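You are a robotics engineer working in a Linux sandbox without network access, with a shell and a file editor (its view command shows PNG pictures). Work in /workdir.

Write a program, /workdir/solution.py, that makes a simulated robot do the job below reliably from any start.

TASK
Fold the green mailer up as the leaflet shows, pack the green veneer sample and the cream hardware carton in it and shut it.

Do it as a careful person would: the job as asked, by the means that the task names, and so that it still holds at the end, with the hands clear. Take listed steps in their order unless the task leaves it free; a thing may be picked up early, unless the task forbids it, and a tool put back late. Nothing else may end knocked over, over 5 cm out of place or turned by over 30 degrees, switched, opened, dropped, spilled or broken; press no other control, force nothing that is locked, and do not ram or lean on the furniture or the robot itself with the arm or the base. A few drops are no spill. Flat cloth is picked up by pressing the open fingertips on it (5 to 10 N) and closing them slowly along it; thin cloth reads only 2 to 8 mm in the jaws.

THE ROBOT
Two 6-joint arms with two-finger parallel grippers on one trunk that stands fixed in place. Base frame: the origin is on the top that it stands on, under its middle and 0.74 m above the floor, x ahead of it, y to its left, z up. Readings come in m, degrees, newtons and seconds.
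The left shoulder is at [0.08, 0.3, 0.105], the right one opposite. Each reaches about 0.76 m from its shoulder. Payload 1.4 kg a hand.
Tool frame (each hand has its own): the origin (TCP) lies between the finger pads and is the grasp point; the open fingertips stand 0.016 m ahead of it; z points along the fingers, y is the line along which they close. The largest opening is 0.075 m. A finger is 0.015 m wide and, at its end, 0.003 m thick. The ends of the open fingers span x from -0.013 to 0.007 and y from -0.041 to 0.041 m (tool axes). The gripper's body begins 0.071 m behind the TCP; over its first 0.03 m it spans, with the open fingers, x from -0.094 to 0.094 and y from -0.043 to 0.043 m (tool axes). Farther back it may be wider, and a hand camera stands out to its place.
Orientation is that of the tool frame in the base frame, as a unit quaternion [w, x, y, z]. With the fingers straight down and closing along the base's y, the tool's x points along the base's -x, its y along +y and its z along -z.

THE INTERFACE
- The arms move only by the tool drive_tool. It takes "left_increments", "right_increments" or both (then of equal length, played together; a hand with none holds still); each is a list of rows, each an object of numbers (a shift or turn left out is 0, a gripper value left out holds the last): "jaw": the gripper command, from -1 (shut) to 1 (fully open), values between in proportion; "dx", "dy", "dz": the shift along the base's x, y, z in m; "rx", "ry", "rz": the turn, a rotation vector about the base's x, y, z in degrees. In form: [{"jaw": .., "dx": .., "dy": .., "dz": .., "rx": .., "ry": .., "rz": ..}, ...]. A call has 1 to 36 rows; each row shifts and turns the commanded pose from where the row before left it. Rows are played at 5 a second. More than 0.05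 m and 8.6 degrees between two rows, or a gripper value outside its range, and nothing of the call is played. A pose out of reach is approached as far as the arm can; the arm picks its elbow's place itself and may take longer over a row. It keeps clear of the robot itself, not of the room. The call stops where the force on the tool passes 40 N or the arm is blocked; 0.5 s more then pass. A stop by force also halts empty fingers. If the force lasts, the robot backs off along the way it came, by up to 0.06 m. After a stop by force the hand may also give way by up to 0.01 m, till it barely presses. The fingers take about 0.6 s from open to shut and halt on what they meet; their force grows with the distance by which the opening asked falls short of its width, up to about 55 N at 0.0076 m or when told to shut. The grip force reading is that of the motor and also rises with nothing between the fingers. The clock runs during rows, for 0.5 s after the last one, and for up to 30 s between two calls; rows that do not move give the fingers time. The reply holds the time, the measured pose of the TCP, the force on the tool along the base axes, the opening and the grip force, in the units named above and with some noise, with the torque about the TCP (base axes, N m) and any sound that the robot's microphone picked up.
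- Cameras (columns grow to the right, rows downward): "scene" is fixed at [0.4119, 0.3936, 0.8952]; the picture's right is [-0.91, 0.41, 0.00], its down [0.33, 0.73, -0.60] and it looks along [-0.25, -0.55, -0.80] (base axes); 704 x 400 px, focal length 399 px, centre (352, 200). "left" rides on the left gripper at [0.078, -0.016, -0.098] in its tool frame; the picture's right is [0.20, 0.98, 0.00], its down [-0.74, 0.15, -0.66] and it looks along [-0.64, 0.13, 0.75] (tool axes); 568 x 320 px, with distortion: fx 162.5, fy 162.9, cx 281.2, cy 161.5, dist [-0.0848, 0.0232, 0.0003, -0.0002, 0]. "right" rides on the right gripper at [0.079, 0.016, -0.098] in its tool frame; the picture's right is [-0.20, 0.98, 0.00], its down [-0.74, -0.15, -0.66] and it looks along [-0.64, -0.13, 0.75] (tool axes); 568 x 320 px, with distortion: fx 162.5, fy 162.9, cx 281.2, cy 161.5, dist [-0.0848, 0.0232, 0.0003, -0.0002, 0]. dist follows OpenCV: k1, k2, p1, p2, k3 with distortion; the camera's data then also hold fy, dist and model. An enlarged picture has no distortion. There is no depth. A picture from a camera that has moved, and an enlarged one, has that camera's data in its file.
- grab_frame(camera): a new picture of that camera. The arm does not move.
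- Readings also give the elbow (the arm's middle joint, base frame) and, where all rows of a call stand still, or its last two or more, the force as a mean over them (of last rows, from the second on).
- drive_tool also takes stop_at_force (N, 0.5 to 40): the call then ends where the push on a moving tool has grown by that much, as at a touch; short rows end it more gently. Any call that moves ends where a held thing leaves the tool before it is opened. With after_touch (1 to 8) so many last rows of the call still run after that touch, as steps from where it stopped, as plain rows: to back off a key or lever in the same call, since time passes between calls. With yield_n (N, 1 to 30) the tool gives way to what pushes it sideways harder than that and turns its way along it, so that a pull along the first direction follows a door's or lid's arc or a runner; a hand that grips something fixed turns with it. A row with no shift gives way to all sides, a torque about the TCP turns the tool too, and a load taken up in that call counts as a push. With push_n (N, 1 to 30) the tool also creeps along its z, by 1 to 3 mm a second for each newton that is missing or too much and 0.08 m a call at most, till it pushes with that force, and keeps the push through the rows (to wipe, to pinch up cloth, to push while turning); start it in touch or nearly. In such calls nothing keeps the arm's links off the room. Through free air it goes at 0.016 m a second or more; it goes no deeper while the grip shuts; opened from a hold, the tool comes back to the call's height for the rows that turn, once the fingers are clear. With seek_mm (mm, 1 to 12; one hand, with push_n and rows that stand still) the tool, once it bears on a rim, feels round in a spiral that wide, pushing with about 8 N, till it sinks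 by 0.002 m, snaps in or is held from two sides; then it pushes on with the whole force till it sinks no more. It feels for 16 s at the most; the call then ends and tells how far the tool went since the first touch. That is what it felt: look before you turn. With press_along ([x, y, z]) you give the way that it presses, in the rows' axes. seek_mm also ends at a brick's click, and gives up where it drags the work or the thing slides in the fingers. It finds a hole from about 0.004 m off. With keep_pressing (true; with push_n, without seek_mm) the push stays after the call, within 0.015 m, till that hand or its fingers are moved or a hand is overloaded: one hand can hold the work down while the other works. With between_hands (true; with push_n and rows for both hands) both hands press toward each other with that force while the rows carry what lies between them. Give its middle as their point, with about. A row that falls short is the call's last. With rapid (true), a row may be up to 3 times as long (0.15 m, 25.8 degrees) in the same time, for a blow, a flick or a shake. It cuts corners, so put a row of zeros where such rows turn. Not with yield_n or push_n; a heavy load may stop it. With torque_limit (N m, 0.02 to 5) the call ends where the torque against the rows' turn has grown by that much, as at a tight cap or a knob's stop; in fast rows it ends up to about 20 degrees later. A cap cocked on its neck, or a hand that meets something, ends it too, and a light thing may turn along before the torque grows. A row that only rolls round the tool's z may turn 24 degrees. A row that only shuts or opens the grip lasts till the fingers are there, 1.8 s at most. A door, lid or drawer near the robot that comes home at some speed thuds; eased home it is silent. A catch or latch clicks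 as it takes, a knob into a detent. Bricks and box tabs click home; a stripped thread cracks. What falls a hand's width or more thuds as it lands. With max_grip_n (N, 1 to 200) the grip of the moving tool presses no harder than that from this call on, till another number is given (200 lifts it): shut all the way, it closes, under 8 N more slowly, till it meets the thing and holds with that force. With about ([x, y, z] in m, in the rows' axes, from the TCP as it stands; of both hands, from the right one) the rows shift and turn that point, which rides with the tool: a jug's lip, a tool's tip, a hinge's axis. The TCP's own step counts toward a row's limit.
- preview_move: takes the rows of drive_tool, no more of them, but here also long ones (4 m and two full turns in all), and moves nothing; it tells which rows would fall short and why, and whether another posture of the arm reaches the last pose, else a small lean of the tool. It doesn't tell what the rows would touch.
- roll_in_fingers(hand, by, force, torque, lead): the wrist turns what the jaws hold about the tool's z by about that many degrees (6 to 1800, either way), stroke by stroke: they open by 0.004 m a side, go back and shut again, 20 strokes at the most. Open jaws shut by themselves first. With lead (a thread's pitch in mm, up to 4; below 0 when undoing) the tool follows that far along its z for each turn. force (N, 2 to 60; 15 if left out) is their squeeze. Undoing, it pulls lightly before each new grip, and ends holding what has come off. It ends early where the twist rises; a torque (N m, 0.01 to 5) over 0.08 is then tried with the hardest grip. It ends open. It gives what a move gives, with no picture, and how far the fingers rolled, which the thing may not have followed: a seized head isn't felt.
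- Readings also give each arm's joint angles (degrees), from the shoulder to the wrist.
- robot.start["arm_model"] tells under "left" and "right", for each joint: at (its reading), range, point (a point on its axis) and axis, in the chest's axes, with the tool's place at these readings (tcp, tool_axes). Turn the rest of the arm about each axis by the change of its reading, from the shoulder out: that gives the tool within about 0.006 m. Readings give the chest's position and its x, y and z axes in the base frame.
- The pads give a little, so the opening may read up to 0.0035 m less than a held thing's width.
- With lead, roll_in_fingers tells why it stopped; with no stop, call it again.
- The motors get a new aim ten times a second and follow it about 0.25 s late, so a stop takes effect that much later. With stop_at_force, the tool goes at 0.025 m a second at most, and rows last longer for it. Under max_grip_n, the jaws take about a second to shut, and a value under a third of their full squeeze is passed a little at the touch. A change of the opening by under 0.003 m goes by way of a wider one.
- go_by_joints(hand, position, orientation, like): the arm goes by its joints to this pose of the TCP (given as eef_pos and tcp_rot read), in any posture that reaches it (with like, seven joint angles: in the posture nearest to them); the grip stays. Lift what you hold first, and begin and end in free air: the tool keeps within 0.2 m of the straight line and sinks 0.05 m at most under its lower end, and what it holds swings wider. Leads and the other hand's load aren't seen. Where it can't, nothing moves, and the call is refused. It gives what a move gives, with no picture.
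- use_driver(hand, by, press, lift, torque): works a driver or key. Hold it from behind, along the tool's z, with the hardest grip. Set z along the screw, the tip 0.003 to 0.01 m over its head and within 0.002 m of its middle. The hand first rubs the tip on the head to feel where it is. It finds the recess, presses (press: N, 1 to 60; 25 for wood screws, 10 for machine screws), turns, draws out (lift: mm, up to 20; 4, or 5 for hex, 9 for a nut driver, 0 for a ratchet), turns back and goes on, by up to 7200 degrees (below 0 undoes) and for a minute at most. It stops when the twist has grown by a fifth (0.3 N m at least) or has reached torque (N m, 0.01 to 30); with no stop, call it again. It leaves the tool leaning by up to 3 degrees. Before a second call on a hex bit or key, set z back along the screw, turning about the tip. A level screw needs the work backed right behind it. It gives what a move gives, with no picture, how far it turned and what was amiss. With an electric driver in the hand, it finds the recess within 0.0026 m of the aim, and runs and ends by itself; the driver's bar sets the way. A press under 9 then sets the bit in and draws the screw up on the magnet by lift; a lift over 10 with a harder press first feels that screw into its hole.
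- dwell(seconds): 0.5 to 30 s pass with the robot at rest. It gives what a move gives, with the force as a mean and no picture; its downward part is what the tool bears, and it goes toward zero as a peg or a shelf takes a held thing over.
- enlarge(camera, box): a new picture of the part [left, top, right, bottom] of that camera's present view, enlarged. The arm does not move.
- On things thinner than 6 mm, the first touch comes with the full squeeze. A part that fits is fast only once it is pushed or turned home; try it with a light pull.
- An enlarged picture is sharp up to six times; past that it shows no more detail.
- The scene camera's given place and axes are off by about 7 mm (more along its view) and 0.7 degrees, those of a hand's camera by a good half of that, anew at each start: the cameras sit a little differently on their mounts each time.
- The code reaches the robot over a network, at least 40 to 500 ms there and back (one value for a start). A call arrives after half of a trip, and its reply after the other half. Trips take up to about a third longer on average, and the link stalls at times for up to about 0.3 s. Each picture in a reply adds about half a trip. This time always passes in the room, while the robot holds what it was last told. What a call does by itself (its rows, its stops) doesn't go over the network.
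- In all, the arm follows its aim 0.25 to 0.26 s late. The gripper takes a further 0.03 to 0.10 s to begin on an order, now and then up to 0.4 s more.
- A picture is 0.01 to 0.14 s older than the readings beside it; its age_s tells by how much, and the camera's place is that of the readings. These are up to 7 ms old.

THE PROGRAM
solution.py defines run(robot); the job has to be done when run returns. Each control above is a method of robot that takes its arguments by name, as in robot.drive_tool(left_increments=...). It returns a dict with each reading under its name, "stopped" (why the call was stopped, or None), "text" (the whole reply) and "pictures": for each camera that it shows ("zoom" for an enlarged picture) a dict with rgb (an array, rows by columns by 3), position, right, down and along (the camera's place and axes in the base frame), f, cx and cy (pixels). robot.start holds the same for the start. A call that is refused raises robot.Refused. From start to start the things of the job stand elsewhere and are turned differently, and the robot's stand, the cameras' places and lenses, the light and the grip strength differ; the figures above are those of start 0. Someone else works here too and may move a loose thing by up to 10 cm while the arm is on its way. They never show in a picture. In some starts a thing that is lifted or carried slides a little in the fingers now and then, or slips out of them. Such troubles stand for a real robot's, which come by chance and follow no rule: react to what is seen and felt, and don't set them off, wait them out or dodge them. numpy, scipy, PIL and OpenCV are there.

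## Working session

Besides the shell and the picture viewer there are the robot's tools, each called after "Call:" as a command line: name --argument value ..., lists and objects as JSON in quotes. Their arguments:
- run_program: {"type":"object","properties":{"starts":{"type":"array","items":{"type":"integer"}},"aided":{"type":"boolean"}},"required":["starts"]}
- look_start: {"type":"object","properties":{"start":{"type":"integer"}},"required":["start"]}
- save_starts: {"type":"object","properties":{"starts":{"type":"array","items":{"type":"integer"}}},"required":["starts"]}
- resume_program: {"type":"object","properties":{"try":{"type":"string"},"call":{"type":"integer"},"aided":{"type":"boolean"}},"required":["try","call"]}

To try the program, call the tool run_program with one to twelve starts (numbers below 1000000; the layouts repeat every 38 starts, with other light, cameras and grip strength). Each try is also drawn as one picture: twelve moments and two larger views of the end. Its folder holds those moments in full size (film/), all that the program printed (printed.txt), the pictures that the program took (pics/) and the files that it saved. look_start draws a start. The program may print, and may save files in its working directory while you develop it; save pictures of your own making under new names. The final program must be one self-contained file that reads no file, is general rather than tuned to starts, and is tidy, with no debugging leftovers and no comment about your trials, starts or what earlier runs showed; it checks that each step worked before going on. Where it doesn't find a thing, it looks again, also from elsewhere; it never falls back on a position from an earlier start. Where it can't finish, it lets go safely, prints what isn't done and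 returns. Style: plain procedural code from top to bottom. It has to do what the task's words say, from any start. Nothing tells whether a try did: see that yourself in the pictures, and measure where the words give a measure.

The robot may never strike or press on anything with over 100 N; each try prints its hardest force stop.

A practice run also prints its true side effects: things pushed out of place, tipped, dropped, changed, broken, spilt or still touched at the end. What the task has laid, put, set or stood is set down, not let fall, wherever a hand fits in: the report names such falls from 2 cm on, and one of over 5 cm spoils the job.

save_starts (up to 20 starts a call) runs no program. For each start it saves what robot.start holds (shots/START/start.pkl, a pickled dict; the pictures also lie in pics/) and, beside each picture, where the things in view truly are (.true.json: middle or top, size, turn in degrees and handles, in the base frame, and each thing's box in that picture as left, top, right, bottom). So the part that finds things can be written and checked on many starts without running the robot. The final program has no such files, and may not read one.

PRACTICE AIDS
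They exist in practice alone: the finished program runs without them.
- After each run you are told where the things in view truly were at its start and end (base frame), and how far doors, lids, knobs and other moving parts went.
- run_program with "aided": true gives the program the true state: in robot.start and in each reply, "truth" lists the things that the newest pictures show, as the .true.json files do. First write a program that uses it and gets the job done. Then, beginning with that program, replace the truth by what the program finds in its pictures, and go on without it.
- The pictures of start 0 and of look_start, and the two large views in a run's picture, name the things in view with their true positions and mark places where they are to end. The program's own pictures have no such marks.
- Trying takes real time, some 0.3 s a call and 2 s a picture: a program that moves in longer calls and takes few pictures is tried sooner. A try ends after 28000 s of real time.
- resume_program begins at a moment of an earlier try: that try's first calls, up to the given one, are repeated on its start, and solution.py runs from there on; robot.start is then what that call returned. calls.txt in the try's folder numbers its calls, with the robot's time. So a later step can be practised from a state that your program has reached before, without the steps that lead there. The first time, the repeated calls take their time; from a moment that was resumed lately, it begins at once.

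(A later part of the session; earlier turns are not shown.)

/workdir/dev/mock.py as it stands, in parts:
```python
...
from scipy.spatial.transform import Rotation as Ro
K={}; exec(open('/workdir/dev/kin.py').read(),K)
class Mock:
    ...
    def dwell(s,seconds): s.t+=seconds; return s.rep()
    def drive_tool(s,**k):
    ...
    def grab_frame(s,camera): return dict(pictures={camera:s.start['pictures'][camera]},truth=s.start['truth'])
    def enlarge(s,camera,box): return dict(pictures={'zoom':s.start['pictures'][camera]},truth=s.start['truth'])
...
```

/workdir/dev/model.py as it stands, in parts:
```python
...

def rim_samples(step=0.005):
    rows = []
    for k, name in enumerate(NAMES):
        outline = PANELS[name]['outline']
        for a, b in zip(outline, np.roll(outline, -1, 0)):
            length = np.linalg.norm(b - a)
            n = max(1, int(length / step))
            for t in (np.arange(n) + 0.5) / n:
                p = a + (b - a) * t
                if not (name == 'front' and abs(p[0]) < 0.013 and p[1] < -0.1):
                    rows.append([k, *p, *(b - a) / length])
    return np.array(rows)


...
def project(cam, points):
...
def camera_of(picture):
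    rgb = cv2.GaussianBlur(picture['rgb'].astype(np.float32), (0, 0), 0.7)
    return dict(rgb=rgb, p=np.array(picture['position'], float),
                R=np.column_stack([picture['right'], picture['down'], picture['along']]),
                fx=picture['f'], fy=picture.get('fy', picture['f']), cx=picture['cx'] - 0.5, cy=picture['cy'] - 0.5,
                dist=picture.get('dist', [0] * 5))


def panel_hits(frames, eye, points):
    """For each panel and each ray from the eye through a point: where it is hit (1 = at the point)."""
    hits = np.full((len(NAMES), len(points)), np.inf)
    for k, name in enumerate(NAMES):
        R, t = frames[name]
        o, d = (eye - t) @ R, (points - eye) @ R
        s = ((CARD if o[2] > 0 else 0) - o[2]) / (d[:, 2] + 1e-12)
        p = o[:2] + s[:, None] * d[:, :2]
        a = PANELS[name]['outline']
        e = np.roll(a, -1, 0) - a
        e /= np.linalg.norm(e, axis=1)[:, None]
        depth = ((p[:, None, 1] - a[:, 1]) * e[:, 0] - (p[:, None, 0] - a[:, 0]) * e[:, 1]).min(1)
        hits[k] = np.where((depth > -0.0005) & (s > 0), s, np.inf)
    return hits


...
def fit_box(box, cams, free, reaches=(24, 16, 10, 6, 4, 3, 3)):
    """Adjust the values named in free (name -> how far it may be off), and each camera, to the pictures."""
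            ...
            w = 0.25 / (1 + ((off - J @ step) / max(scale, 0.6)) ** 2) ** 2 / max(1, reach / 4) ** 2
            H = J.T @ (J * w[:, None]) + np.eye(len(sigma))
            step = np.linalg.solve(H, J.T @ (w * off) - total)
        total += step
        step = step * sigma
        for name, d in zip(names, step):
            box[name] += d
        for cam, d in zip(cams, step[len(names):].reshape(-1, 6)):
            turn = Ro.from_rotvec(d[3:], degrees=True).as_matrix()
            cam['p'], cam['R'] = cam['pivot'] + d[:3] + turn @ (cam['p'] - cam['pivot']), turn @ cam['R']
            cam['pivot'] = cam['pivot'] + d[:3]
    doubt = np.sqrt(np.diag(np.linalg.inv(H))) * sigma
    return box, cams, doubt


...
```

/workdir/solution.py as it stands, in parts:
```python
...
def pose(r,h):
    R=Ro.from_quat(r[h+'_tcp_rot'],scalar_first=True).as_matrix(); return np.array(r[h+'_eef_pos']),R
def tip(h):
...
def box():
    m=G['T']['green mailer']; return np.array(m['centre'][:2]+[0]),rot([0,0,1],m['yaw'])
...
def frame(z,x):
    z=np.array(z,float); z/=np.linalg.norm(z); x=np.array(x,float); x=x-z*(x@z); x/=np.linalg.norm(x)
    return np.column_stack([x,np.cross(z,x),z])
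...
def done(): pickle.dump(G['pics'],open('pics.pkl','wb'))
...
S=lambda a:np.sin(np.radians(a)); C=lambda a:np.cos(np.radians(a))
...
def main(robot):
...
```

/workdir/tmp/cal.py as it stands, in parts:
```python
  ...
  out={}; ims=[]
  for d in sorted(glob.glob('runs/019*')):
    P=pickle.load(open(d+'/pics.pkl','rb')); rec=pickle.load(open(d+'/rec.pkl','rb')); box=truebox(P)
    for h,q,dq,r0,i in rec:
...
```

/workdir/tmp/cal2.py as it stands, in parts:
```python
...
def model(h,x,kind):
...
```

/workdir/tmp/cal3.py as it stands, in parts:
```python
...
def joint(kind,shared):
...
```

```bash
cd /workdir
mkdir -p src; cat > src/1_arm.py <<'E'
"""Fold the green mailer, pack the veneer sample and the hardware carton in it and shut it.

Lengths are in metres and angles in degrees. The mailer's own axes are u (along the front wall),
v (toward the lid) and z; a name that ends in + or - is the panel on that side of u.
"""
import cv2
import numpy as np
from scipy.spatial.transform import Rotation

X, Y, Z = np.eye(3)
SIDE = {'left': 1.0, 'right': -1.0}
OTHER = {'left': 'right', 'right': 'left'}
STATE = {}


class Trouble(Exception):
    """A step could not be done."""


# ---------------------------------------------------------------- the arms

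JOINT_LOW = np.array([-148, -88, 24, -88, 2, -118.])
JOINT_HIGH = np.array([173, 118, 175, 88, 178, 118.])
MOTOR_GIVE = np.degrees(1 / np.array([80, 80, 80, 10, 10, 10.]))    # degrees per N m
LINK_GIVE = np.array([0.06, 0.06, 0.04, 0.58, 0.7, 0.7])            # the same, unseen by the motors
TIP = np.array([-0.001, 0, 0.015])
OPEN = 0.075
# An arm's errors: six joint offsets, the camera's shift and turn, the foot's shift and tilt.
ERROR_GUESS = np.r_[np.zeros(16), -1.0]
ERROR_SPREAD = np.r_[1.2, 0.8, 0.8, 2.5, 2.5, 2.5, [0.004] * 3, [0.35] * 3, 0.012, 0.004, 0.003, 0.4, 0.6]


def sin(deg):
    return np.sin(np.radians(deg))


def cos(deg):
    return np.cos(np.radians(deg))


def unit(v):
    return v / np.linalg.norm(v, axis=-1, keepdims=True)


def rot(axis, deg):
    K = np.cross(np.eye(3), unit(np.asarray(axis, float)))
    deg = np.asarray(deg, float)[..., None, None]
    return np.eye(3) + sin(deg) * K + (1 - cos(deg)) * (K @ K)


def turn_of(vector):
    return Rotation.from_rotvec(vector, degrees=True).as_matrix()


def turn_between(R0, R1):
    return Rotation.from_matrix(R1 @ np.swapaxes(R0, -1, -2)).as_rotvec(degrees=True)


def foot_of(hand):
    return np.array([0.06, 0.3 * SIDE[hand], 0.105])


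def forward(hand, q):
    """The TCP's place and axes, and each joint's place and axis, for one or many postures."""
    s, q = SIDE[hand], np.moveaxis(np.asarray(q, float), -1, 0)
    swing = rot(Z, -s * q[0])
    pitch = swing @ rot(Y, q[1] + q[2] + q[3] - 180)
    lean = pitch @ rot(X, s * (q[4] - 90))
    R = lean @ rot(Z, s * q[5]) * [-1, 1, -1]
    shoulder = foot_of(hand) + swing @ [0.02, 0, 0]
    elbow = shoulder + swing @ rot(Y, q[1]) @ [0, 0, 0.264]
    wrist = elbow + swing @ rot(Y, q[1] + q[2] - 90) @ [0.245, 0, 0.06]
    knuckle = wrist + pitch @ [0, 0, -0.074]
    places = np.stack([shoulder - swing @ [0.02, 0, 0], shoulder, elbow, wrist, knuckle, knuckle], -2)
    axes = np.stack([-s * swing @ Z, swing @ Y, swing @ Y, swing @ Y, s * pitch @ X, s * lean @ Z], -2)
    return knuckle + R @ [0.044, 0, 0.1663], R, places, axes


def inverse(hand, p, R):
    """The joint angles for a pose of the TCP; out of reach, the elbow's falls below its range."""
    s = SIDE[hand]
    w = p - R @ [0.044, 0, 0.1663] - foot_of(hand)
    swing = np.arctan2(w[..., 1], w[..., 0])
    M = rot(Z, -np.degrees(swing)) @ R * [-1, 1, -1]
    pitch = np.arctan2(M[..., 0, 2], M[..., 2, 2])
    lean = np.arcsin(np.clip(-M[..., 1, 2], -1, 1))
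    roll = np.arctan2(M[..., 1, 0], M[..., 1, 1])
    r = np.hypot(w[..., 0], w[..., 1]) - 0.02 + 0.074 * np.sin(pitch)
    z = w[..., 2] + 0.074 * np.cos(pitch)
    upper, fore = 0.264, np.hypot(0.245, 0.06)
    c = (r * r + z * z - upper ** 2 - fore ** 2) / (2 * upper * fore)
    bend = np.arccos(np.clip(c, -1, 1))
    shoulder = np.arctan2(r, z) - np.arctan2(fore * np.sin(bend), upper + fore * np.cos(bend))
    elbow = bend + np.arctan2(0.06, 0.245)
    return np.degrees(np.stack([-s * swing, shoulder, elbow - np.maximum(c - 1, 0),
                                pitch - shoulder - elbow + np.pi, np.pi / 2 + s * lean, s * roll], -1))


def joint_room(q):
    return np.minimum(q - JOINT_LOW, JOINT_HIGH - q).min(-1)


def joint_torques(places, axes, point, force):
    return (np.cross(point[..., None, :] - places, force[..., None, :]) * axes).sum(-1)


def sag(hand, q):
    """How far the arm's weight bends each joint beyond its reading."""
    p, R, places, axes = forward(hand, q)
    loads = ((1.4, places[..., 1:3, :].mean(-2)), (1.0, places[..., 2:4, :].mean(-2)),
             (0.45, places[..., 4, :] + 0.04 * SIDE[hand] * axes[..., 4, :]),
             (0.4, p + R @ [-0.044, 0, -0.16]), (0.7, p + R @ [-0.035, 0, -0.09]))
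    return LINK_GIVE * sum(joint_torques(places, axes, middle, -9.8 * mass * Z) * (np.arange(6) <= link + 1)
                           for link, (mass, middle) in enumerate(loads))


def true_forward(hand, q):
    """Like forward, from the joints' readings to where the arm really is."""
    error, foot = STATE['error'][hand], foot_of(hand)
    tilt, shift = turn_of([*error[15:], 0]), foot + error[12:15]
    p, R, places, axes = forward(hand, q + error[:6] + sag(hand, q))
    return (p - foot) @ tilt.T + shift, tilt @ R, (places - foot) @ tilt.T + shift, axes @ tilt.T


def true_inverse(hand, p, R):
    error, foot = STATE['error'][hand], foot_of(hand)
    tilt = turn_of([*error[15:], 0])
    q = inverse(hand, (p - foot - error[12:15]) @ tilt + foot, tilt.T @ R) - error[:6]
    return q - sag(hand, q)


def read_pose(hand):
    w, *xyz = STATE['reading'][hand + '_tcp_rot']
    return np.array(STATE['reading'][hand + '_eef_pos'], float), Rotation.from_quat([*xyz, w]).as_matrix()


def joints(hand):
    return inverse(hand, *read_pose(hand))


def opening(hand):
    return STATE['reading'][hand + '_width']


def arm_balls(hand, q, width):
    """Balls (x, y, z, radius) that cover the hand (the first 15), the upper arm (6) and the forearm."""
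    p, R, places, axes = true_forward(hand, q)
    w, s = width / 2 + 0.003, SIDE[hand]
    finger = np.array([[-0.002, w, 0.009, 0.007], [-0.011, w, -0.010, 0.018],
                       [-0.02, w, -0.04, 0.027], [-0.068, w, -0.05, 0.027]])
    tool = np.vstack([finger, finger * [1, -1, 1, 1],
                      [[-0.025, 0, -0.085, 0.048], [-0.06, 0, -0.085, 0.048], [-0.044, 0, -0.13, 0.04],
                       [-0.044, 0, -0.166, 0.045], [0.015, 0, -0.13, 0.02], [0.05, -0.01 * s, -0.122, 0.02],
                       [0.083, -0.016 * s, -0.106, 0.024]]])
    shoulder, elbow, wrist, knuckle = (places[..., j, :] for j in (1, 2, 3, 4))
    bend = elbow + 0.057 * (wrist - elbow) + 0.231 * np.cross(wrist - elbow, axes[..., 2, :])
    links = [shoulder + (elbow - shoulder) * t for t in np.linspace(0, 1, 6)]
    links += [bend + (wrist - bend) * t for t in np.linspace(0.2, 1, 5)] + [knuckle + 0.065 * s * axes[..., 4, :]]
    middles = np.concatenate([p[..., None, :] + tool[:, :3] @ np.swapaxes(R, -1, -2), np.stack(links, -2)], -2)
    radii = np.r_[tool[:, 3], 0.065, [0.045] * 4, 0.058, [0.045] * 5, 0.048]
    return np.concatenate([middles, np.broadcast_to(radii[:, None], middles.shape[:-1] + (1,))], -1)


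E
cat > src/2_box.py <<'E'
# ---------------------------------------------------------------- the mailer and what stands round it

CARD = 0.003
POST = np.array([[0, 0, z, 0.05 if z < 0.1 else 0.028] for z in np.arange(0.02, 0.9, 0.03)])


def make_panels():
    """The flat blank: for each panel its parent, a point on its hinge, the hinge's axis and its outline."""
    def strip(u, v0, v1):
        return [(-u, v0), (u, v0), (u, v1), (-u, v1)]
    tuck = [(-82, 227), (82, 227), (82, 260.3), (79.2, 270.8), (71.5, 278.5), (61, 281.3),
            (-61, 281.3), (-71.5, 278.5), (-79.2, 270.8), (-82, 260.3)]
    ear = [(95.2, 59.6), (143.5, 59.6), (147, 63.2), (147, 99.6), (122, 113.4), (95.2, 115.2)]
    wing = [(87.3, 120.3), (95.6, 121.4), (102, 124), (111, 130), (121, 140.3), (129.5, 152),
            (138, 166.3), (138, 201.8), (87.3, 220.2)]
    table = [('base', None, (0, 0), (1, 0), strip(98.3, -56.5, 56.5)),
             ('front', 'base', (0, -56.5), (-1, 0), strip(95.2, -117.3, -56.5)),
             ('back', 'base', (0, 56.5), (1, 0), strip(95.2, 56.5, 117.5)),
             ('lid', 'back', (0, 117.5), (1, 0), strip(87.3, 117.5, 227)),
             ('tuck', 'lid', (0, 227), (1, 0), tuck)]
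    for s, tag in ((1, '+'), (-1, '-')):
        for name, parent, outline in (
                ('outer', 'base', [(98.3, -57.6), (159.7, -57.6), (159.7, 57.6), (98.3, 57.6)]),
                ('top', 'outer' + tag, [(159.7, -53.6), (166.2, -53.6), (166.2, 53.6), (159.7, 53.6)]),
                ('inner', 'top' + tag, [(166.2, -53.3), (224.8, -50.6), (224.8, 50.6), (166.2, 53.3)]),
                ('front ear', 'front', [(u, -v) for u, v in ear[::-1]]),
                ('back ear', 'back', ear), ('wing', 'lid', wing)):
            hinge = min(u for u, v in outline)
            table.append((name + tag, parent, (s * hinge, 0), (0, -s), [(s * u, v) for u, v in outline][::s]))
    panels = {}
    for name, parent, hinge, axis, outline in table:
        outline = np.array(outline) / 1000
        normals = unit(np.roll(outline, -1, 0) - outline) @ [[0, -1], [1, 0]]
        panels[name] = dict(parent=parent, hinge=np.array([*hinge, 1.5]) / 1000, axis=np.array([*axis, 0.]),
                            outline=outline, normals=normals, limits=(normals * outline).sum(1))
    return panels


PANELS = make_panels()
NAMES = list(PANELS)
FLAT = dict({name: 0.0 for name in NAMES[1:]}, x=0.0, y=0.0, yaw=0.0)


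def panel_frames(box):
    """Where each panel is: the turn and shift from the flat blank's axes to the base frame."""
    frames = {'base': (rot(Z, box['yaw']), np.array([box['x'], box['y'], 0]))}
    for name in NAMES[1:]:
        panel = PANELS[name]
        R, t = frames[panel['parent']]
        turn = rot(panel['axis'], box[name])
        frames[name] = (R @ turn, t + R @ (panel['hinge'] - turn @ panel['hinge']))
    return frames


def beyond_outline(name, points):
    return (points[..., :2] @ PANELS[name]['normals'].T - PANELS[name]['limits']).max(-1)


def card_distance(frames, points, names=NAMES):
    distance = np.inf
    for name in names:
        flat = (points - frames[name][1]) @ frames[name][0]
        distance = np.minimum(distance, np.hypot(np.maximum(beyond_outline(name, flat), 0), flat[..., 2] - CARD / 2))
    return distance - CARD / 2


def ball_gap(balls, others):
    """The least gap between each set of balls and the others."""
    c, o = balls[..., :3], others[:, :3]
    squares = (c * c).sum(-1)[..., None] - 2 * c @ o.T + (o * o).sum(-1)
    return (np.sqrt(np.maximum(squares, 0)) - balls[..., 3:] - others[:, 3]).min((-1, -2), initial=1)


def arm_room(hand, q, width, box=None, other=None):
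    """The least gap between the arm and itself, the post, the things, and if given the mailer and the other arm."""
    balls = arm_balls(hand, q, width)
    c, r = balls[..., :3], balls[..., 3]
    own = np.linalg.norm(c[..., :15, None, :] - c[..., None, 15:20, :], axis=-1)
    foot = [[*foot_of(hand)[:2], 0.03, 0.045]]
    gaps = [(own - r[..., :15, None] - r[..., None, 15:20]).min((-1, -2)) + 0.01,
            ball_gap(balls[..., :15, :], np.array(foot)),
            ball_gap(np.delete(balls, 15, -2), np.vstack([POST, STATE['obstacles']])),
            (c[..., 2] - r)[..., 10:].min(-1)]
    if box is not None:
        gaps += [np.delete(card_distance(panel_frames(box), c) - r, 15, -1).min(-1), (c[..., 2] - r).min(-1) - 0.012]
    if other is not None:
        gaps.append(ball_gap(balls, other) - 0.005)
    return np.min(gaps, 0)


E
cat > src/3_move.py <<'E'
# ---------------------------------------------------------------- moving

def tool_axes(along, camera_side):
    """The tool's axes from the way its fingers point and the side that its camera is on."""
    z = unit(np.asarray(along, float))
    x = unit(camera_side - z * (z @ camera_side))
    return np.column_stack([x, np.cross(z, x), z])


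def step(point, R, width, finger=0, force=(0, 0, 0), pace=0.03):
    """A waypoint with the fingertips' middle, or the tip of finger 1 or -1, at the point, pressing with the force."""
    at = TIP + finger * width / 2 * Y
    return dict(p=np.asarray(point, float) - R @ at, R=R, width=width, at=at, force=np.asarray(force, float), pace=pace)


def backed_off(way, distance, direction=None):
    """The waypoint drawn back along the fingers, or moved in the given direction, without its force."""
    direction = -way['R'][:, 2] if direction is None else direction
    return dict(way, p=way['p'] + distance * direction, force=np.zeros(3))


def placed(ways, R, t):
    return [dict(way, p=t + R @ way['p'], R=R @ way['R'], force=R @ way['force']) for way in ways]


def on_box(ways, box):
    return placed(ways, rot(Z, box['yaw']), np.array([box['x'], box['y'], 0]))


def mirrored(ways, side):
    """The waypoints for the mailer's + side, turned into those for the given side."""
    M = np.array([side, 1, 1.])
    return [dict(way, p=way['p'] * M, R=M[:, None] * way['R'] * [1, side, 1], at=way['at'] * [1, side, 1],
                 force=way['force'] * M) for way in ways]


def between(a, b, share):
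    way = {key: a[key] + (b[key] - a[key]) * share for key in ('p', 'width', 'at', 'force', 'pace')}
    return dict(way, R=turn_of(turn_between(a['R'], b['R']) * share) @ a['R'])


def postures(hand, ways):
    """The joint commands for the waypoints: the soft joints are aimed past them to make the force."""
    p, R, at, force = (np.array([way[key] for way in ways]) for key in ('p', 'R', 'at', 'force'))
    q = true_inverse(hand, p, R)
    places, axes = true_forward(hand, q)[2:]
    torques = joint_torques(places, axes, p + np.einsum('nij,nj->ni', R, at), force)
    return q + (MOTOR_GIVE + LINK_GIVE) * torques


def take_pose(hand):
    """Take the pose where the hand stands as the one last commanded."""
    STATE['command'][hand] = joints(hand)
    p, R = true_forward(hand, joints(hand))[:2]
    STATE['way'][hand] = step(p + R @ TIP, R, opening(hand))


def play(tracks, **options):
    """Send each hand's postures and openings, one a row."""
    rows = {}
    for hand, (q, widths) in tracks.items():
        if joint_room(q[-1]) < 0 or joint_room(q).min() < min(0, joint_room(STATE['command'][hand])) - 0.5:
            raise Trouble('the %s arm cannot reach a pose' % hand)
        p, R = forward(hand, np.vstack([STATE['command'][hand], q]))[:2]
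        numbers = np.c_[np.diff(p, axis=0), turn_between(R[:-1], R[1:]), np.clip(np.array(widths) / OPEN * 2 - 1, -1, 1)]
        rows[hand] = [dict(zip(('dx', 'dy', 'dz', 'rx', 'ry', 'rz', 'jaw'), row)) for row in numbers.tolist()]
    for first in range(0, len(q), 36):
        reply = STATE['robot'].drive_tool(**{hand + '_increments': rows[hand][first:first + 36] for hand in rows}, **options)
        STATE['reading'] = reply
        STATE['heard'] += reply['text']
        if reply['stopped'] or 'out of reach' in reply['text']:
            for hand in tracks:
                take_pose(hand)
            raise Trouble('a move was cut short (%s)' % (reply['stopped'] or 'out of reach'))
    for hand, (q, widths) in tracks.items():
        STATE['command'][hand] = q[-1]


def move_hands(paths, rest=0, **options):
    """Take the hands through their waypoints together, on straight lines."""
    fine = {hand: [STATE['way'][hand]] for hand in paths}
    for goals in zip(*paths.values()):
        legs = [(hand, fine[hand][-1], goal) for hand, goal in zip(paths, goals)]
        count = max(max(np.linalg.norm(b['p'] - a['p']) / b['pace'], np.linalg.norm(turn_between(a['R'], b['R'])) / 7.5,
                        abs(b['width'] - a['width']) / 0.02) + np.linalg.norm(b['force'] - a['force']) / 5
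                    for _, a, b in legs)
        for hand, a, b in legs:
            fine[hand] += [between(a, b, share) for share in np.linspace(0, 1, int(count + 0.99) + 1)[1:-1]] + [b]
    fine = {hand: ways[1:] + ways[-1:] * rest for hand, ways in fine.items()}
    play({hand: (postures(hand, ways), [way['width'] for way in ways]) for hand, ways in fine.items()}, **options)
    for hand, ways in fine.items():
        STATE['way'][hand] = ways[-1]


def move(hand, ways, rest=0, **options):
    move_hands({hand: ways}, rest, **options)


def route(hand, goal, width):
    """Postures that lead through free air to the goal, or None."""
    start, other = STATE['command'][hand], arm_balls(OTHER[hand], joints(OTHER[hand]), OPEN)

    def room(q):
        return arm_room(hand, q, width, STATE['box'], other)
    first, last = np.minimum(room(np.array([start, goal])) - 0.002, 0.02)

    def free(q):
        away = [abs(q - end).max(-1) * 0.0006 for end in (start, goal)]
        return (room(q) > np.minimum(0.02, np.minimum(first + away[0], last + away[1]))).all(0)
    if free(np.linspace(start, goal, 50)):
        return [start, goal]
    rng = np.random.default_rng(0)
    for spread in (10, 15, 20, 25, 30, 40, 50):
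        ends = np.linspace(start, goal, 9)[rng.integers(0, 4, (150, 2)) + [0, 5]]
        bends = np.clip(ends + spread * (rng.normal(size=(150, 1, 6)) + 0.5 * rng.normal(size=ends.shape)),
                        JOINT_LOW + 4, JOINT_HIGH - 4)
        tries = np.concatenate([0 * bends[:, :1] + start, bends, 0 * bends[:, :1] + goal], 1)
        for count in (2, 7):
            tries = tries[free(np.linspace(tries[:, :-1], tries[:, 1:], count)).all(1)]
        for corners in tries[np.argsort(abs(np.diff(tries, axis=1)).max(2).sum(1))]:
            if free(np.linspace(corners[:-1], corners[1:], 40)).all():
                return list(corners)
    return None


def travel(hand, way):
    """Go through free air to the waypoint."""
    corners = route(hand, postures(hand, [way])[0], max(way['width'], opening(hand)))
    if corners is None:
        raise Trouble('the %s arm finds no free way' % hand)
    q = np.vstack([np.linspace(a, b, 100) for a, b in zip(corners, corners[1:])])
    p, R = forward(hand, q)[:2]
    effort = np.max([np.linalg.norm(np.diff(p, axis=0), axis=1) / 0.04, abs(np.diff(q, axis=0)).max(1) / 9,
                     np.linalg.norm(turn_between(R[:-1], R[1:]), axis=1) / 8], 0)
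    effort = np.r_[0, np.cumsum(effort)]
    marks = np.linspace(0, effort[-1], int(effort[-1]) + 2)[1:]
    q = np.column_stack([np.interp(marks, effort, column) for column in q.T])
    play({hand: (q, [STATE['way'][hand]['width']] * (len(q) // 3) + [way['width']] * (len(q) - len(q) // 3))})
    STATE['way'][hand] = way


def visit(hand, ways, **options):
    travel(hand, ways[0])
    move(hand, ways[1:], **options)


def pause(seconds):
    STATE['reading'] = STATE['robot'].dwell(seconds=seconds)


E
python3 - <<'E'
m=open('dev/model.py').read()
a=m[m.index('def rim_samples'):m.index('POST = ')]
a=a.replace("""        a = PANELS[name]['outline']
        e = np.roll(a, -1, 0) - a
        e /= np.linalg.norm(e, axis=1)[:, None]
        depth = ((p[:, None, 1] - a[:, 1]) * e[:, 0] - (p[:, None, 0] - a[:, 0]) * e[:, 1]).min(1)
        hits[k] = np.where((depth > -0.0005) & (s > 0), s, np.inf)""","""        hits[k] = np.where((beyond_outline(name, p) < 0.0005) & (s > 0), s, np.inf)""")
a=a.replace("Ro.from_rotvec(d[3:], degrees=True).as_matrix()","turn_of(d[3:])").replace("""    doubt = np.sqrt(np.diag(np.linalg.inv(H))) * sigma
    return box, cams, doubt""","""    return box, cams, np.linalg.inv(H) * np.outer(sigma, sigma)""")
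a+='''def hand_camera(cam):
    """Set a hand's camera where the arm's errors, as far as they are known, put it."""
    error = STATE['error'][cam['name']]
    p, R = true_forward(cam['name'], cam['q'])[:2]
    return dict(cam, p=p + R @ (cam['mount'][0] + error[6:9]), R=R @ turn_of(error[9:12]) @ cam['mount'][1], pivot=p)


def view_of(name, picture):
    """A picture with its camera's corrected place, and the balls of the robot that may hide things in it."""
    cam = dict(camera_of(picture), name=name, sigma=STATE['doubt'][name],
               robot=np.vstack([POST] + [arm_balls(hand, joints(hand), opening(hand)) for hand in SIDE]))
    if name == 'scene':
        p, R = STATE.setdefault('scene', (cam['p'], cam['R']))
        return dict(cam, p=p, R=R, pivot=p)
    p, R = read_pose(name)
    mount = STATE['mount'].setdefault(name, ((cam['p'] - p) @ R, Rotation.from_matrix(R.T @ cam['R']).as_matrix()))
    return hand_camera(dict(cam, q=joints(name), mount=mount))


def snap(name):
    return view_of(name, STATE['robot'].grab_frame(camera=name)['pictures'][name])


def agreement(cam):
    """The share of the expected outline that was found in the picture."""
    off = cam['seen'][3]
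    return (abs(off) < 1.2).sum() / (len(off) + 10)


def solve_errors(sightings, places):
    """Find both arms' errors, and the mailer's places, from where the hands' cameras saw it."""
    hands = list(SIDE)
    spread = np.r_[ERROR_SPREAD, ERROR_SPREAD, [0.03, 0.03, 5] * len(places)]
    guess = np.r_[ERROR_GUESS, ERROR_GUESS, np.ravel(places)]
    values = np.r_[STATE['error'][hands[0]], STATE['error'][hands[1]], np.ravel(places)]
    for round_ in range(6):
        H, g = np.diag(spread ** -2.0), (guess - values) / spread ** 2
        for cam, k, seen_p, seen_R, doubt in sightings:
            x, y, yaw = values[34 + 3 * k:][:3]
            now, middle = hand_camera(cam), np.array([x, y, 0])
            p, R, joint_places, axes = true_forward(cam['name'], cam['q'])
            turn = rot(Z, yaw) @ seen_R @ now['R'].T
            miss = np.r_[middle + rot(Z, yaw) @ seen_p + turn @ (p - now['p']) - p, turn_between(np.eye(3), turn)]

            def turning(about, at):
                return np.c_[np.radians(np.cross(about, p - at)), about].T
            J = np.zeros((6, len(values)))
            J[:, 17 * hands.index(cam['name']):][:, :17] = np.c_[
                turning(axes, joint_places), np.r_[R, 0 * R], turning(R.T, now['p']), np.eye(6, 3),
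                turning(np.eye(2, 3), foot_of(cam['name']))]
            J[:, 34 + 3 * k:][:, :3] = -np.c_[np.eye(6, 2), turning(Z[None], middle)]
            weight = np.linalg.inv(doubt + np.diag([0.0005] * 3 + [0.1] * 3) ** 2)
            if round_ > 1:
                weight /= 1 + miss @ weight @ miss / 12
            H += J.T @ weight @ J
            g += J.T @ weight @ miss
        values = values + np.linalg.solve(H, g)
        STATE['error'] = {hands[0]: values[:17], hands[1]: values[17:34]}
    return values[34:].reshape(-1, 3)


'''
open('src/4_see.py','w').write('# ---------------------------------------------------------------- seeing\n\n'+a)
E
cat > dev/x.py <<'E'
# ---- experiment helpers
import pickle,traceback,re
from PIL import Image
np.set_printoptions(precision=4,suppress=True,linewidth=170)
DBG=dict(T={},pics=[],seen=set(),n=0)
def log(*a):
    if 'f' not in DBG: DBG['f']=open('log.txt','w')
    print(*a,file=DBG['f']); DBG['f'].flush()
TN={'front':'front wall','back':'back wall','lid':'lid','tuck':'tuck flap'}
for t_,s_ in (('+','right'),('-','left')): TN.update({'outer'+t_:s_+' outer wall','top'+t_:s_+' wall top','inner'+t_:s_+' inner wall','front ear'+t_:s_+' front ear','back ear'+t_:s_+' back ear','wing'+t_:s_+' lid wing'})
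SH=lambda n:''.join(w[0] for w in n.split())+n[-1] if n[-1] in '+-' else n[0].upper()
def tbox(T=None):
    T=T or DBG['T']; m=T['green mailer']
    b=dict(FLAT,x=m['centre'][0],y=m['centre'][1],yaw=m['yaw'],**{n:T['green mailer '+t]['now'] for n,t in TN.items() if 'green mailer '+t in T})
    return b
def sbox(b,names=NAMES[1:]): return 'M%.0f,%.0f,%.0f '%(b['x']*1000,b['y']*1000,b['yaw'])+' '.join('%s=%.0f'%(SH(n),b[n]) for n in names if abs(b[n])>0.9)
def tstate():
    if 'green mailer' not in DBG['T']: return ''
    b=tbox(); old=DBG.setdefault('old',dict(FLAT)); ch=[n for n in NAMES[1:] if abs(b[n]-old[n])>1.4]; old.update({n:b[n] for n in ch}); t=DBG['T']['green mailer']['tilt']
    return 'M%.0f,%.0f,%.0f '%(b['x']*1000,b['y']*1000,b['yaw'])+('tilt%d '%t if t else '')+' '.join('%s=%.0f'%(SH(n),b[n]) for n in ch)
class Spy:
    def __init__(s,r): s.r=r; s.start=r.start; s.Refused=r.Refused; s.upd(r.start)
    def upd(s,r):
        for x in r.get('truth') or []: DBG['T'][x['name']]=x
    def __getattr__(s,n):
        def f(**k):
            r=getattr(s.r,n)(**k); s.upd(r); DBG['n']+=1
            ex=[l for l in r.get('text','').split('\n') if l and not re.match('time|left_|right_|chest|left joints|right joints|stops so far',l)]
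            if ex and n in('drive_tool','dwell'): log('  !',DBG['n'],' | '.join(ex)[:260])
            for c,p in (r.get('pictures') or {}).items(): DBG['pics'].append((DBG['n'],k.get('camera'),p,{a:b for a,b in STATE['reading'].items() if a not in('pictures','truth')},dict(DBG['T'])))
            return r
        return f
def say(tag,h=None):
    s=''
    if h:
        w=STATE['way'][h]; p,R=true_forward(h,joints(h))[:2]; B=rot(Z,STATE['box']['yaw']); r=STATE['reading']
        s='%s err%s rot%s F%s w%.1f g%.0f'%(h[0],np.round(1000*(p+R@w['at']-w['p']-w['R']@w['at'])@B).astype(int),np.round(turn_between(w['R'],R)@B).astype(int),np.round(np.array(r[h+'_contact_force'])@B).astype(int),1000*opening(h),r[h+'_grip_force'])
    log('#%d'%DBG['n'],tag,s,tstate())
def shot(name,cam='scene',at=(0,0,0.05),rad=0.16):
    if cam!='scene': im=STATE['robot'].grab_frame(camera=cam)['pictures'][cam]['rgb']
    else:
        c=DBG.get('sc') or DBG.setdefault('sc',snap('scene')); b=STATE['box']; p=rot(Z,b['yaw'])@at+[b['x'],b['y'],0]; uv=project(c,p); s=rad*c['fx']/np.linalg.norm(p-c['p'])
        im=STATE['robot'].enlarge(camera='scene',box=[int(max(0,uv[0]-s)),int(max(0,uv[1]-s)),int(min(704,uv[0]+s)),int(min(400,uv[1]+s))])['pictures']['zoom']['rgb']
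    Image.fromarray(im).save(name+'.png')
def sync():
    if not hasattr(STATE['robot'].r,'rep'): STATE['box']=tbox()
    return STATE['box']
def begin(robot,**saved):
    STATE.update(robot=Spy(robot),reading=robot.start,error={h:ERROR_GUESS for h in SIDE},command={},way={},mount={},heard='',obstacles=np.zeros((0,4)),doubt={n:[0.0008]*3+[0.15]*3 for n in('left','right','scene')})
    STATE.update(saved)
    if 'left_eef_pos' not in robot.start: pause(0.5)
    for h in SIDE: take_pose(h)
    DBG['sc']=snap('scene'); STATE['box']=tbox()
def run(robot):
    try: main(robot)
    except Exception: log(traceback.format_exc()[-700:])
    finally: pickle.dump(DBG['pics'],open('pics.pkl','wb'))
E
cat > mk <<'E'
#!/bin/bash
cd /workdir; if [ -z "$1" ]; then cat src/*.py > solution.py; else cat src/*.py dev/x.py "$@" > solution.py; fi
E
chmod +x mk; cat > dev/lib.py <<'E'
import glob as _g
for _f in sorted(_g.glob('/workdir/src/*.py'))+['/workdir/dev/x.py']: exec(compile(open(_f).read(),_f,'exec'))
STATE.update(error={h:ERROR_GUESS for h in SIDE},command={},way={},mount={},heard='',obstacles=np.zeros((0,4)),doubt={n:[0.01]*3+[4]*3 for n in('left','right','scene')})
E
cat > tmp/t1.py <<'E'
exec(open('dev/lib.py').read()); import glob
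K={}; exec(open('dev/kin.py').read(),K)
q=np.array([20,10,100,50,60,40.])
for h in SIDE: print(abs(forward(h,q)[0]-K['fk'](h,q)[0]).max(),abs(forward(h,q)[1]-K['fk'](h,q)[1]).max(),abs(inverse(h,*forward(h,q)[:2])-q).max(),abs(true_inverse(h,*true_forward(h,q)[:2])-q).max())
np.set_printoptions(precision=1)
for d in sorted(glob.glob('runs/019*')):
    P=pickle.load(open(d+'/pics.pkl','rb')); box=tbox({x['name']:x for x in P[0][3]}); STATE.pop('scene',0); STATE.update(mount={},error={h:ERROR_GUESS for h in SIDE}); S=[]
    B,t=panel_frames(box)['base']
    for name,pic,r,_ in P[2:]:
        STATE['reading']=r; cam=view_of(name.rstrip('0123456789'),pic); b,(c,),cov=fit_box(box,[cam],{})
        S.append((cam,0,(c['p']-t)@B,B.T@c['R'],cov))
    def tips(pl): return np.array([(true_forward(s[0]['name'],s[0]['q'])[0]-[*pl[0,:2],0])@rot(Z,pl[0,2]) for s in S])
    sub=tips(solve_errors(S[::2],[[box['x'],box['y'],box['yaw']]])); pl=solve_errors(S,[[box['x'],box['y'],box['yaw']]])
    print(d,1000*(pl[0,:2]-t[:2]),'%.1f'%(pl[0,2]-box['yaw']),'7 vs 14 pics',1000*np.sqrt(((sub-tips(pl))**2).mean(0)))
    if d.endswith('26'):
        src=open('src/4_see.py').read(); exec(src[src.index('def solve_errors'):].replace('[0.03, 0.03, 5]','[1e-5,1e-5,1e-3]'))
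        solve_errors(S,[[box['x'],box['y'],box['yaw']+0.3]]); STATE['reading']=P[1][2]; print(P[0][1]['along'],P[1][1]['along'],P[1][1]['cx'])
        b,(c,),cov=fit_box(dict(box,yaw=box['yaw']+0.3),[dict(view_of('scene',P[1][1]),sigma=[.007]*3+[.7]*3)],{}); print(agreement(c),1000*(c['p']-P[1][1]['position']))
        open('dev/cal26.py','w').write('CAL=dict(error={%s},scene=(np.array(%s),np.array(%s)))\n'%(','.join('%r:np.array(%s)'%(h,STATE['error'][h].round(5).tolist()) for h in SIDE),c['p'].round(5).tolist(),c['R'].round(6).tolist()))
E
python3 tmp/t1.py
```

```text
5.551115123125783e-17 2.220446049250313e-16 1.4210854715202004e-14 0.015035314597348304
5.551115123125783e-17 2.220446049250313e-16 1.4210854715202004e-14 0.015035314597348304
runs/019_start1 [3.6 1.4] 0.4 7 vs 14 pics [0.4 0.2 0.7]
runs/019_start26 [-3.9  3.4] 0.8 7 vs 14 pics [0.3 0.3 0.4]
[-0.1  0.  -1. ] [-0.1  0.  -1. ] 309.6
0.9636963696369637 [1.3 4.7 2.5]
runs/019_start35 [-0. -0.] 0.0 7 vs 14 pics [0.6 0.1 0.4]
```

```bash
cd /workdir
cat > src/5_folds.py <<'E'
# ---------------------------------------------------------------- the hands' paths, in the mailer's axes

def pinch_lift_path(hinge, out, length, camera_side, top):
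    """One finger presses beside the hinge, the other nips the flat flap's edge, and the hand tips over."""
    def axes(tip_over):
        return tool_axes(out * sin(tip_over) - Z * cos(tip_over), camera_side)
    outer = np.sign(axes(0)[:, 1] @ out)
    beside = hinge + out * (length + 0.005)
    heel = beside - OPEN * out + CARD * Z
    ways = [step(beside + 0.05 * Z, axes(-6), OPEN, outer),
            step(beside + 0.008 * Z, axes(-6), OPEN, outer, pace=0.02),
            step(beside, axes(-6), OPEN, outer, -4 * Z, pace=0.004),
            step((beside + heel) / 2, axes(-3.5), OPEN, 0, -16 * Z)]
    for share in (0.25, 0.5, 0.75, 1, 1):
        width = OPEN - share * 0.005
        way = step(heel + out * width / 2 * (1 - 0.6 * share) - 0.001 * Z, axes(share - 3.5), width, -0.6 * share * outer, -17 * Z)
        ways.append(dict(way, width=OPEN - 0.016 * share))
    for angle in np.r_[0, np.linspace(4, top, int(top / 7.4) + 1)]:
        way = step(heel + 0.003 * sin(angle) * Z, axes(angle), OPEN - 0.005 - 0.003 * sin(angle), -outer, -17 * Z)
        ways.append(dict(way, width=0.053))
    return ways


E
cat > dev/x1.py <<'E'
PARK=np.array([-10,-20,103,70,90,0.])
def qway(h,q,w=OPEN):
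    p,R=true_forward(h,np.array(q,float))[:2]; return step(p+R@TIP,R,w)
def park(h): travel(h,qway(h,PARK))
def unpinch(h,ways,box):
    move(h,on_box([dict(ways[-6],force=-5*Z),dict(backed_off(ways[-6],0.003,Z),width=OPEN)],box),rest=1); 
    move(h,on_box([dict(backed_off(ways[-6],0.06,Z),width=OPEN)],box)); say('free',h)
def main(robot):
    begin(robot,**CAL); park('left'); h='right'
    for n,(cs,w) in enumerate(((Z,0),(Z,OPEN),(Y,0))):
        travel(h,step([0.5,-0.15,0.13],tool_axes(X,cs),w)); pause(0.5); b=STATE['box']; shot(f'g{n}',at=rot(Z,-b['yaw'])@[0.42-b['x'],-0.15-b['y'],0.13],rad=0.12)
    box=sync(); H=np.array([-0.03,-0.0565,0]); ways=pinch_lift_path(H,-Y,0.0608,-X,60)
    visit(h,on_box(ways[:9],box),max_grip_n=15); say('nip',h)
    move(h,on_box(ways[9:],box)); say('top',h); unpinch(h,ways,box); shot('a')
    box=sync(); ax=lambda t:tool_axes(-Y*sin(t)-Z*cos(t),-X); f=np.sign(ax(0)[:,1]@Y); heel=H+[0,0.004,0.003]
    move(h,on_box([step(heel+0.05*Z,ax(0),OPEN,f),step(heel+0.008*Z,ax(0),OPEN,f),step(heel,ax(0),OPEN,f,-16*Z,pace=0.005)],box),max_grip_n=30); say('heel',h)
    for w in (0.045,0.02,0.003):
        move(h,on_box([step(heel,ax(0),w,f,-16*Z,pace=0.003)],box)); say(w,h)
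    for t in (30,52,58):
        move(h,on_box([step(H+0.0015*Z-0.009*ax(t)[:,2],ax(t),0,0,-4*Z)],box)); say(t,h)
    shot('b')
    move(h,on_box([step(H+0.0015*Z-0.011*ax(-6)[:,2],ax(-6),w) for w in (0,0.04)],box),rest=2); say('open',h)
    move(h,[backed_off(STATE['way'][h],0.08)]); park(h); shot('c'); say('parked'); box=sync()
    h='left'; R=ax(box['front']-90); g=step([0,-0.0565,0.0015]-0.022*R[:,2],R,0.04)
    visit(h,on_box([backed_off(g,0.07),g,dict(g,width=0)],box),rest=2,max_grip_n=200); say('grip',h); g['width']=0
    for z in (0.03,0.07): move(h,on_box([backed_off(g,z,Z)],box),rest=2); say('lift',h)
    shot('d',rad=0.3); say('')
    path=[dict(box)]+[dict(box,x=0.3,y=0,yaw=y) for y in np.linspace(box['yaw'],-90,20)]+[dict(box,x=0.21,y=0,yaw=-90)]
    move(h,[on_box([backed_off(g,0.002,Z)],b)[0] for b in path]); say('carried',h); box=STATE['box']=path[-1]; g['width']=0.04
    move(h,on_box([g,g,g,backed_off(g,0.07)],box)); park(h); shot('e',rad=0.3); box=sync(); say('')
    ways=pinch_lift_path(np.array([-0.108,0.0565,0]),Y,0.058,-X,45)
    visit(h,on_box(ways[:9],box),max_grip_n=15); say('nip',h); shot('f',h)
    move(h,on_box(ways[9:],box)); shot('g',h); say('top',h); shot('h')
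    move(h,on_box([dict(ways[-5],force=-5*Z),dict(backed_off(ways[-5],0.003,Z),width=0.073)],box),rest=1); move(h,[backed_off(STATE['way'][h],0.07)]); park(h); shot('i',rad=0.3); say('end')
E
./mk dev/cal26.py dev/x1.py; python3 dev/mock.py 26; tail -8 tmp/mock/log.txt
```

```text
mock: sim 2 s, 1 calls, cpu 0.2 s
    ~~~~~~^^^^^^^^^^^^^^^^^^^^^^^^^^^^^^^^^^^^^^^^^^^^
  File "/workdir/solution.py", line 391, in travel
    play({hand: (q, [STATE['way'][hand]['width']] * (len(q) // 3) + [way['width']] * (len(q) - len(q) // 3))})
    ~~~~^^^^^^^^^^^^^^^^^^^^^^^^^^^^^^^^^^^^^^^^^^^^^^^^^^^^^^^^^^^^^^^^^^^^^^^^^^^^^^^^^^^^^^^^^^^^^^^^^^^^^^
  File "/workdir/solution.py", line 316, in play
    raise Trouble('the %s arm cannot reach a pose' % hand)
Trouble: the right arm cannot reach a pose
```

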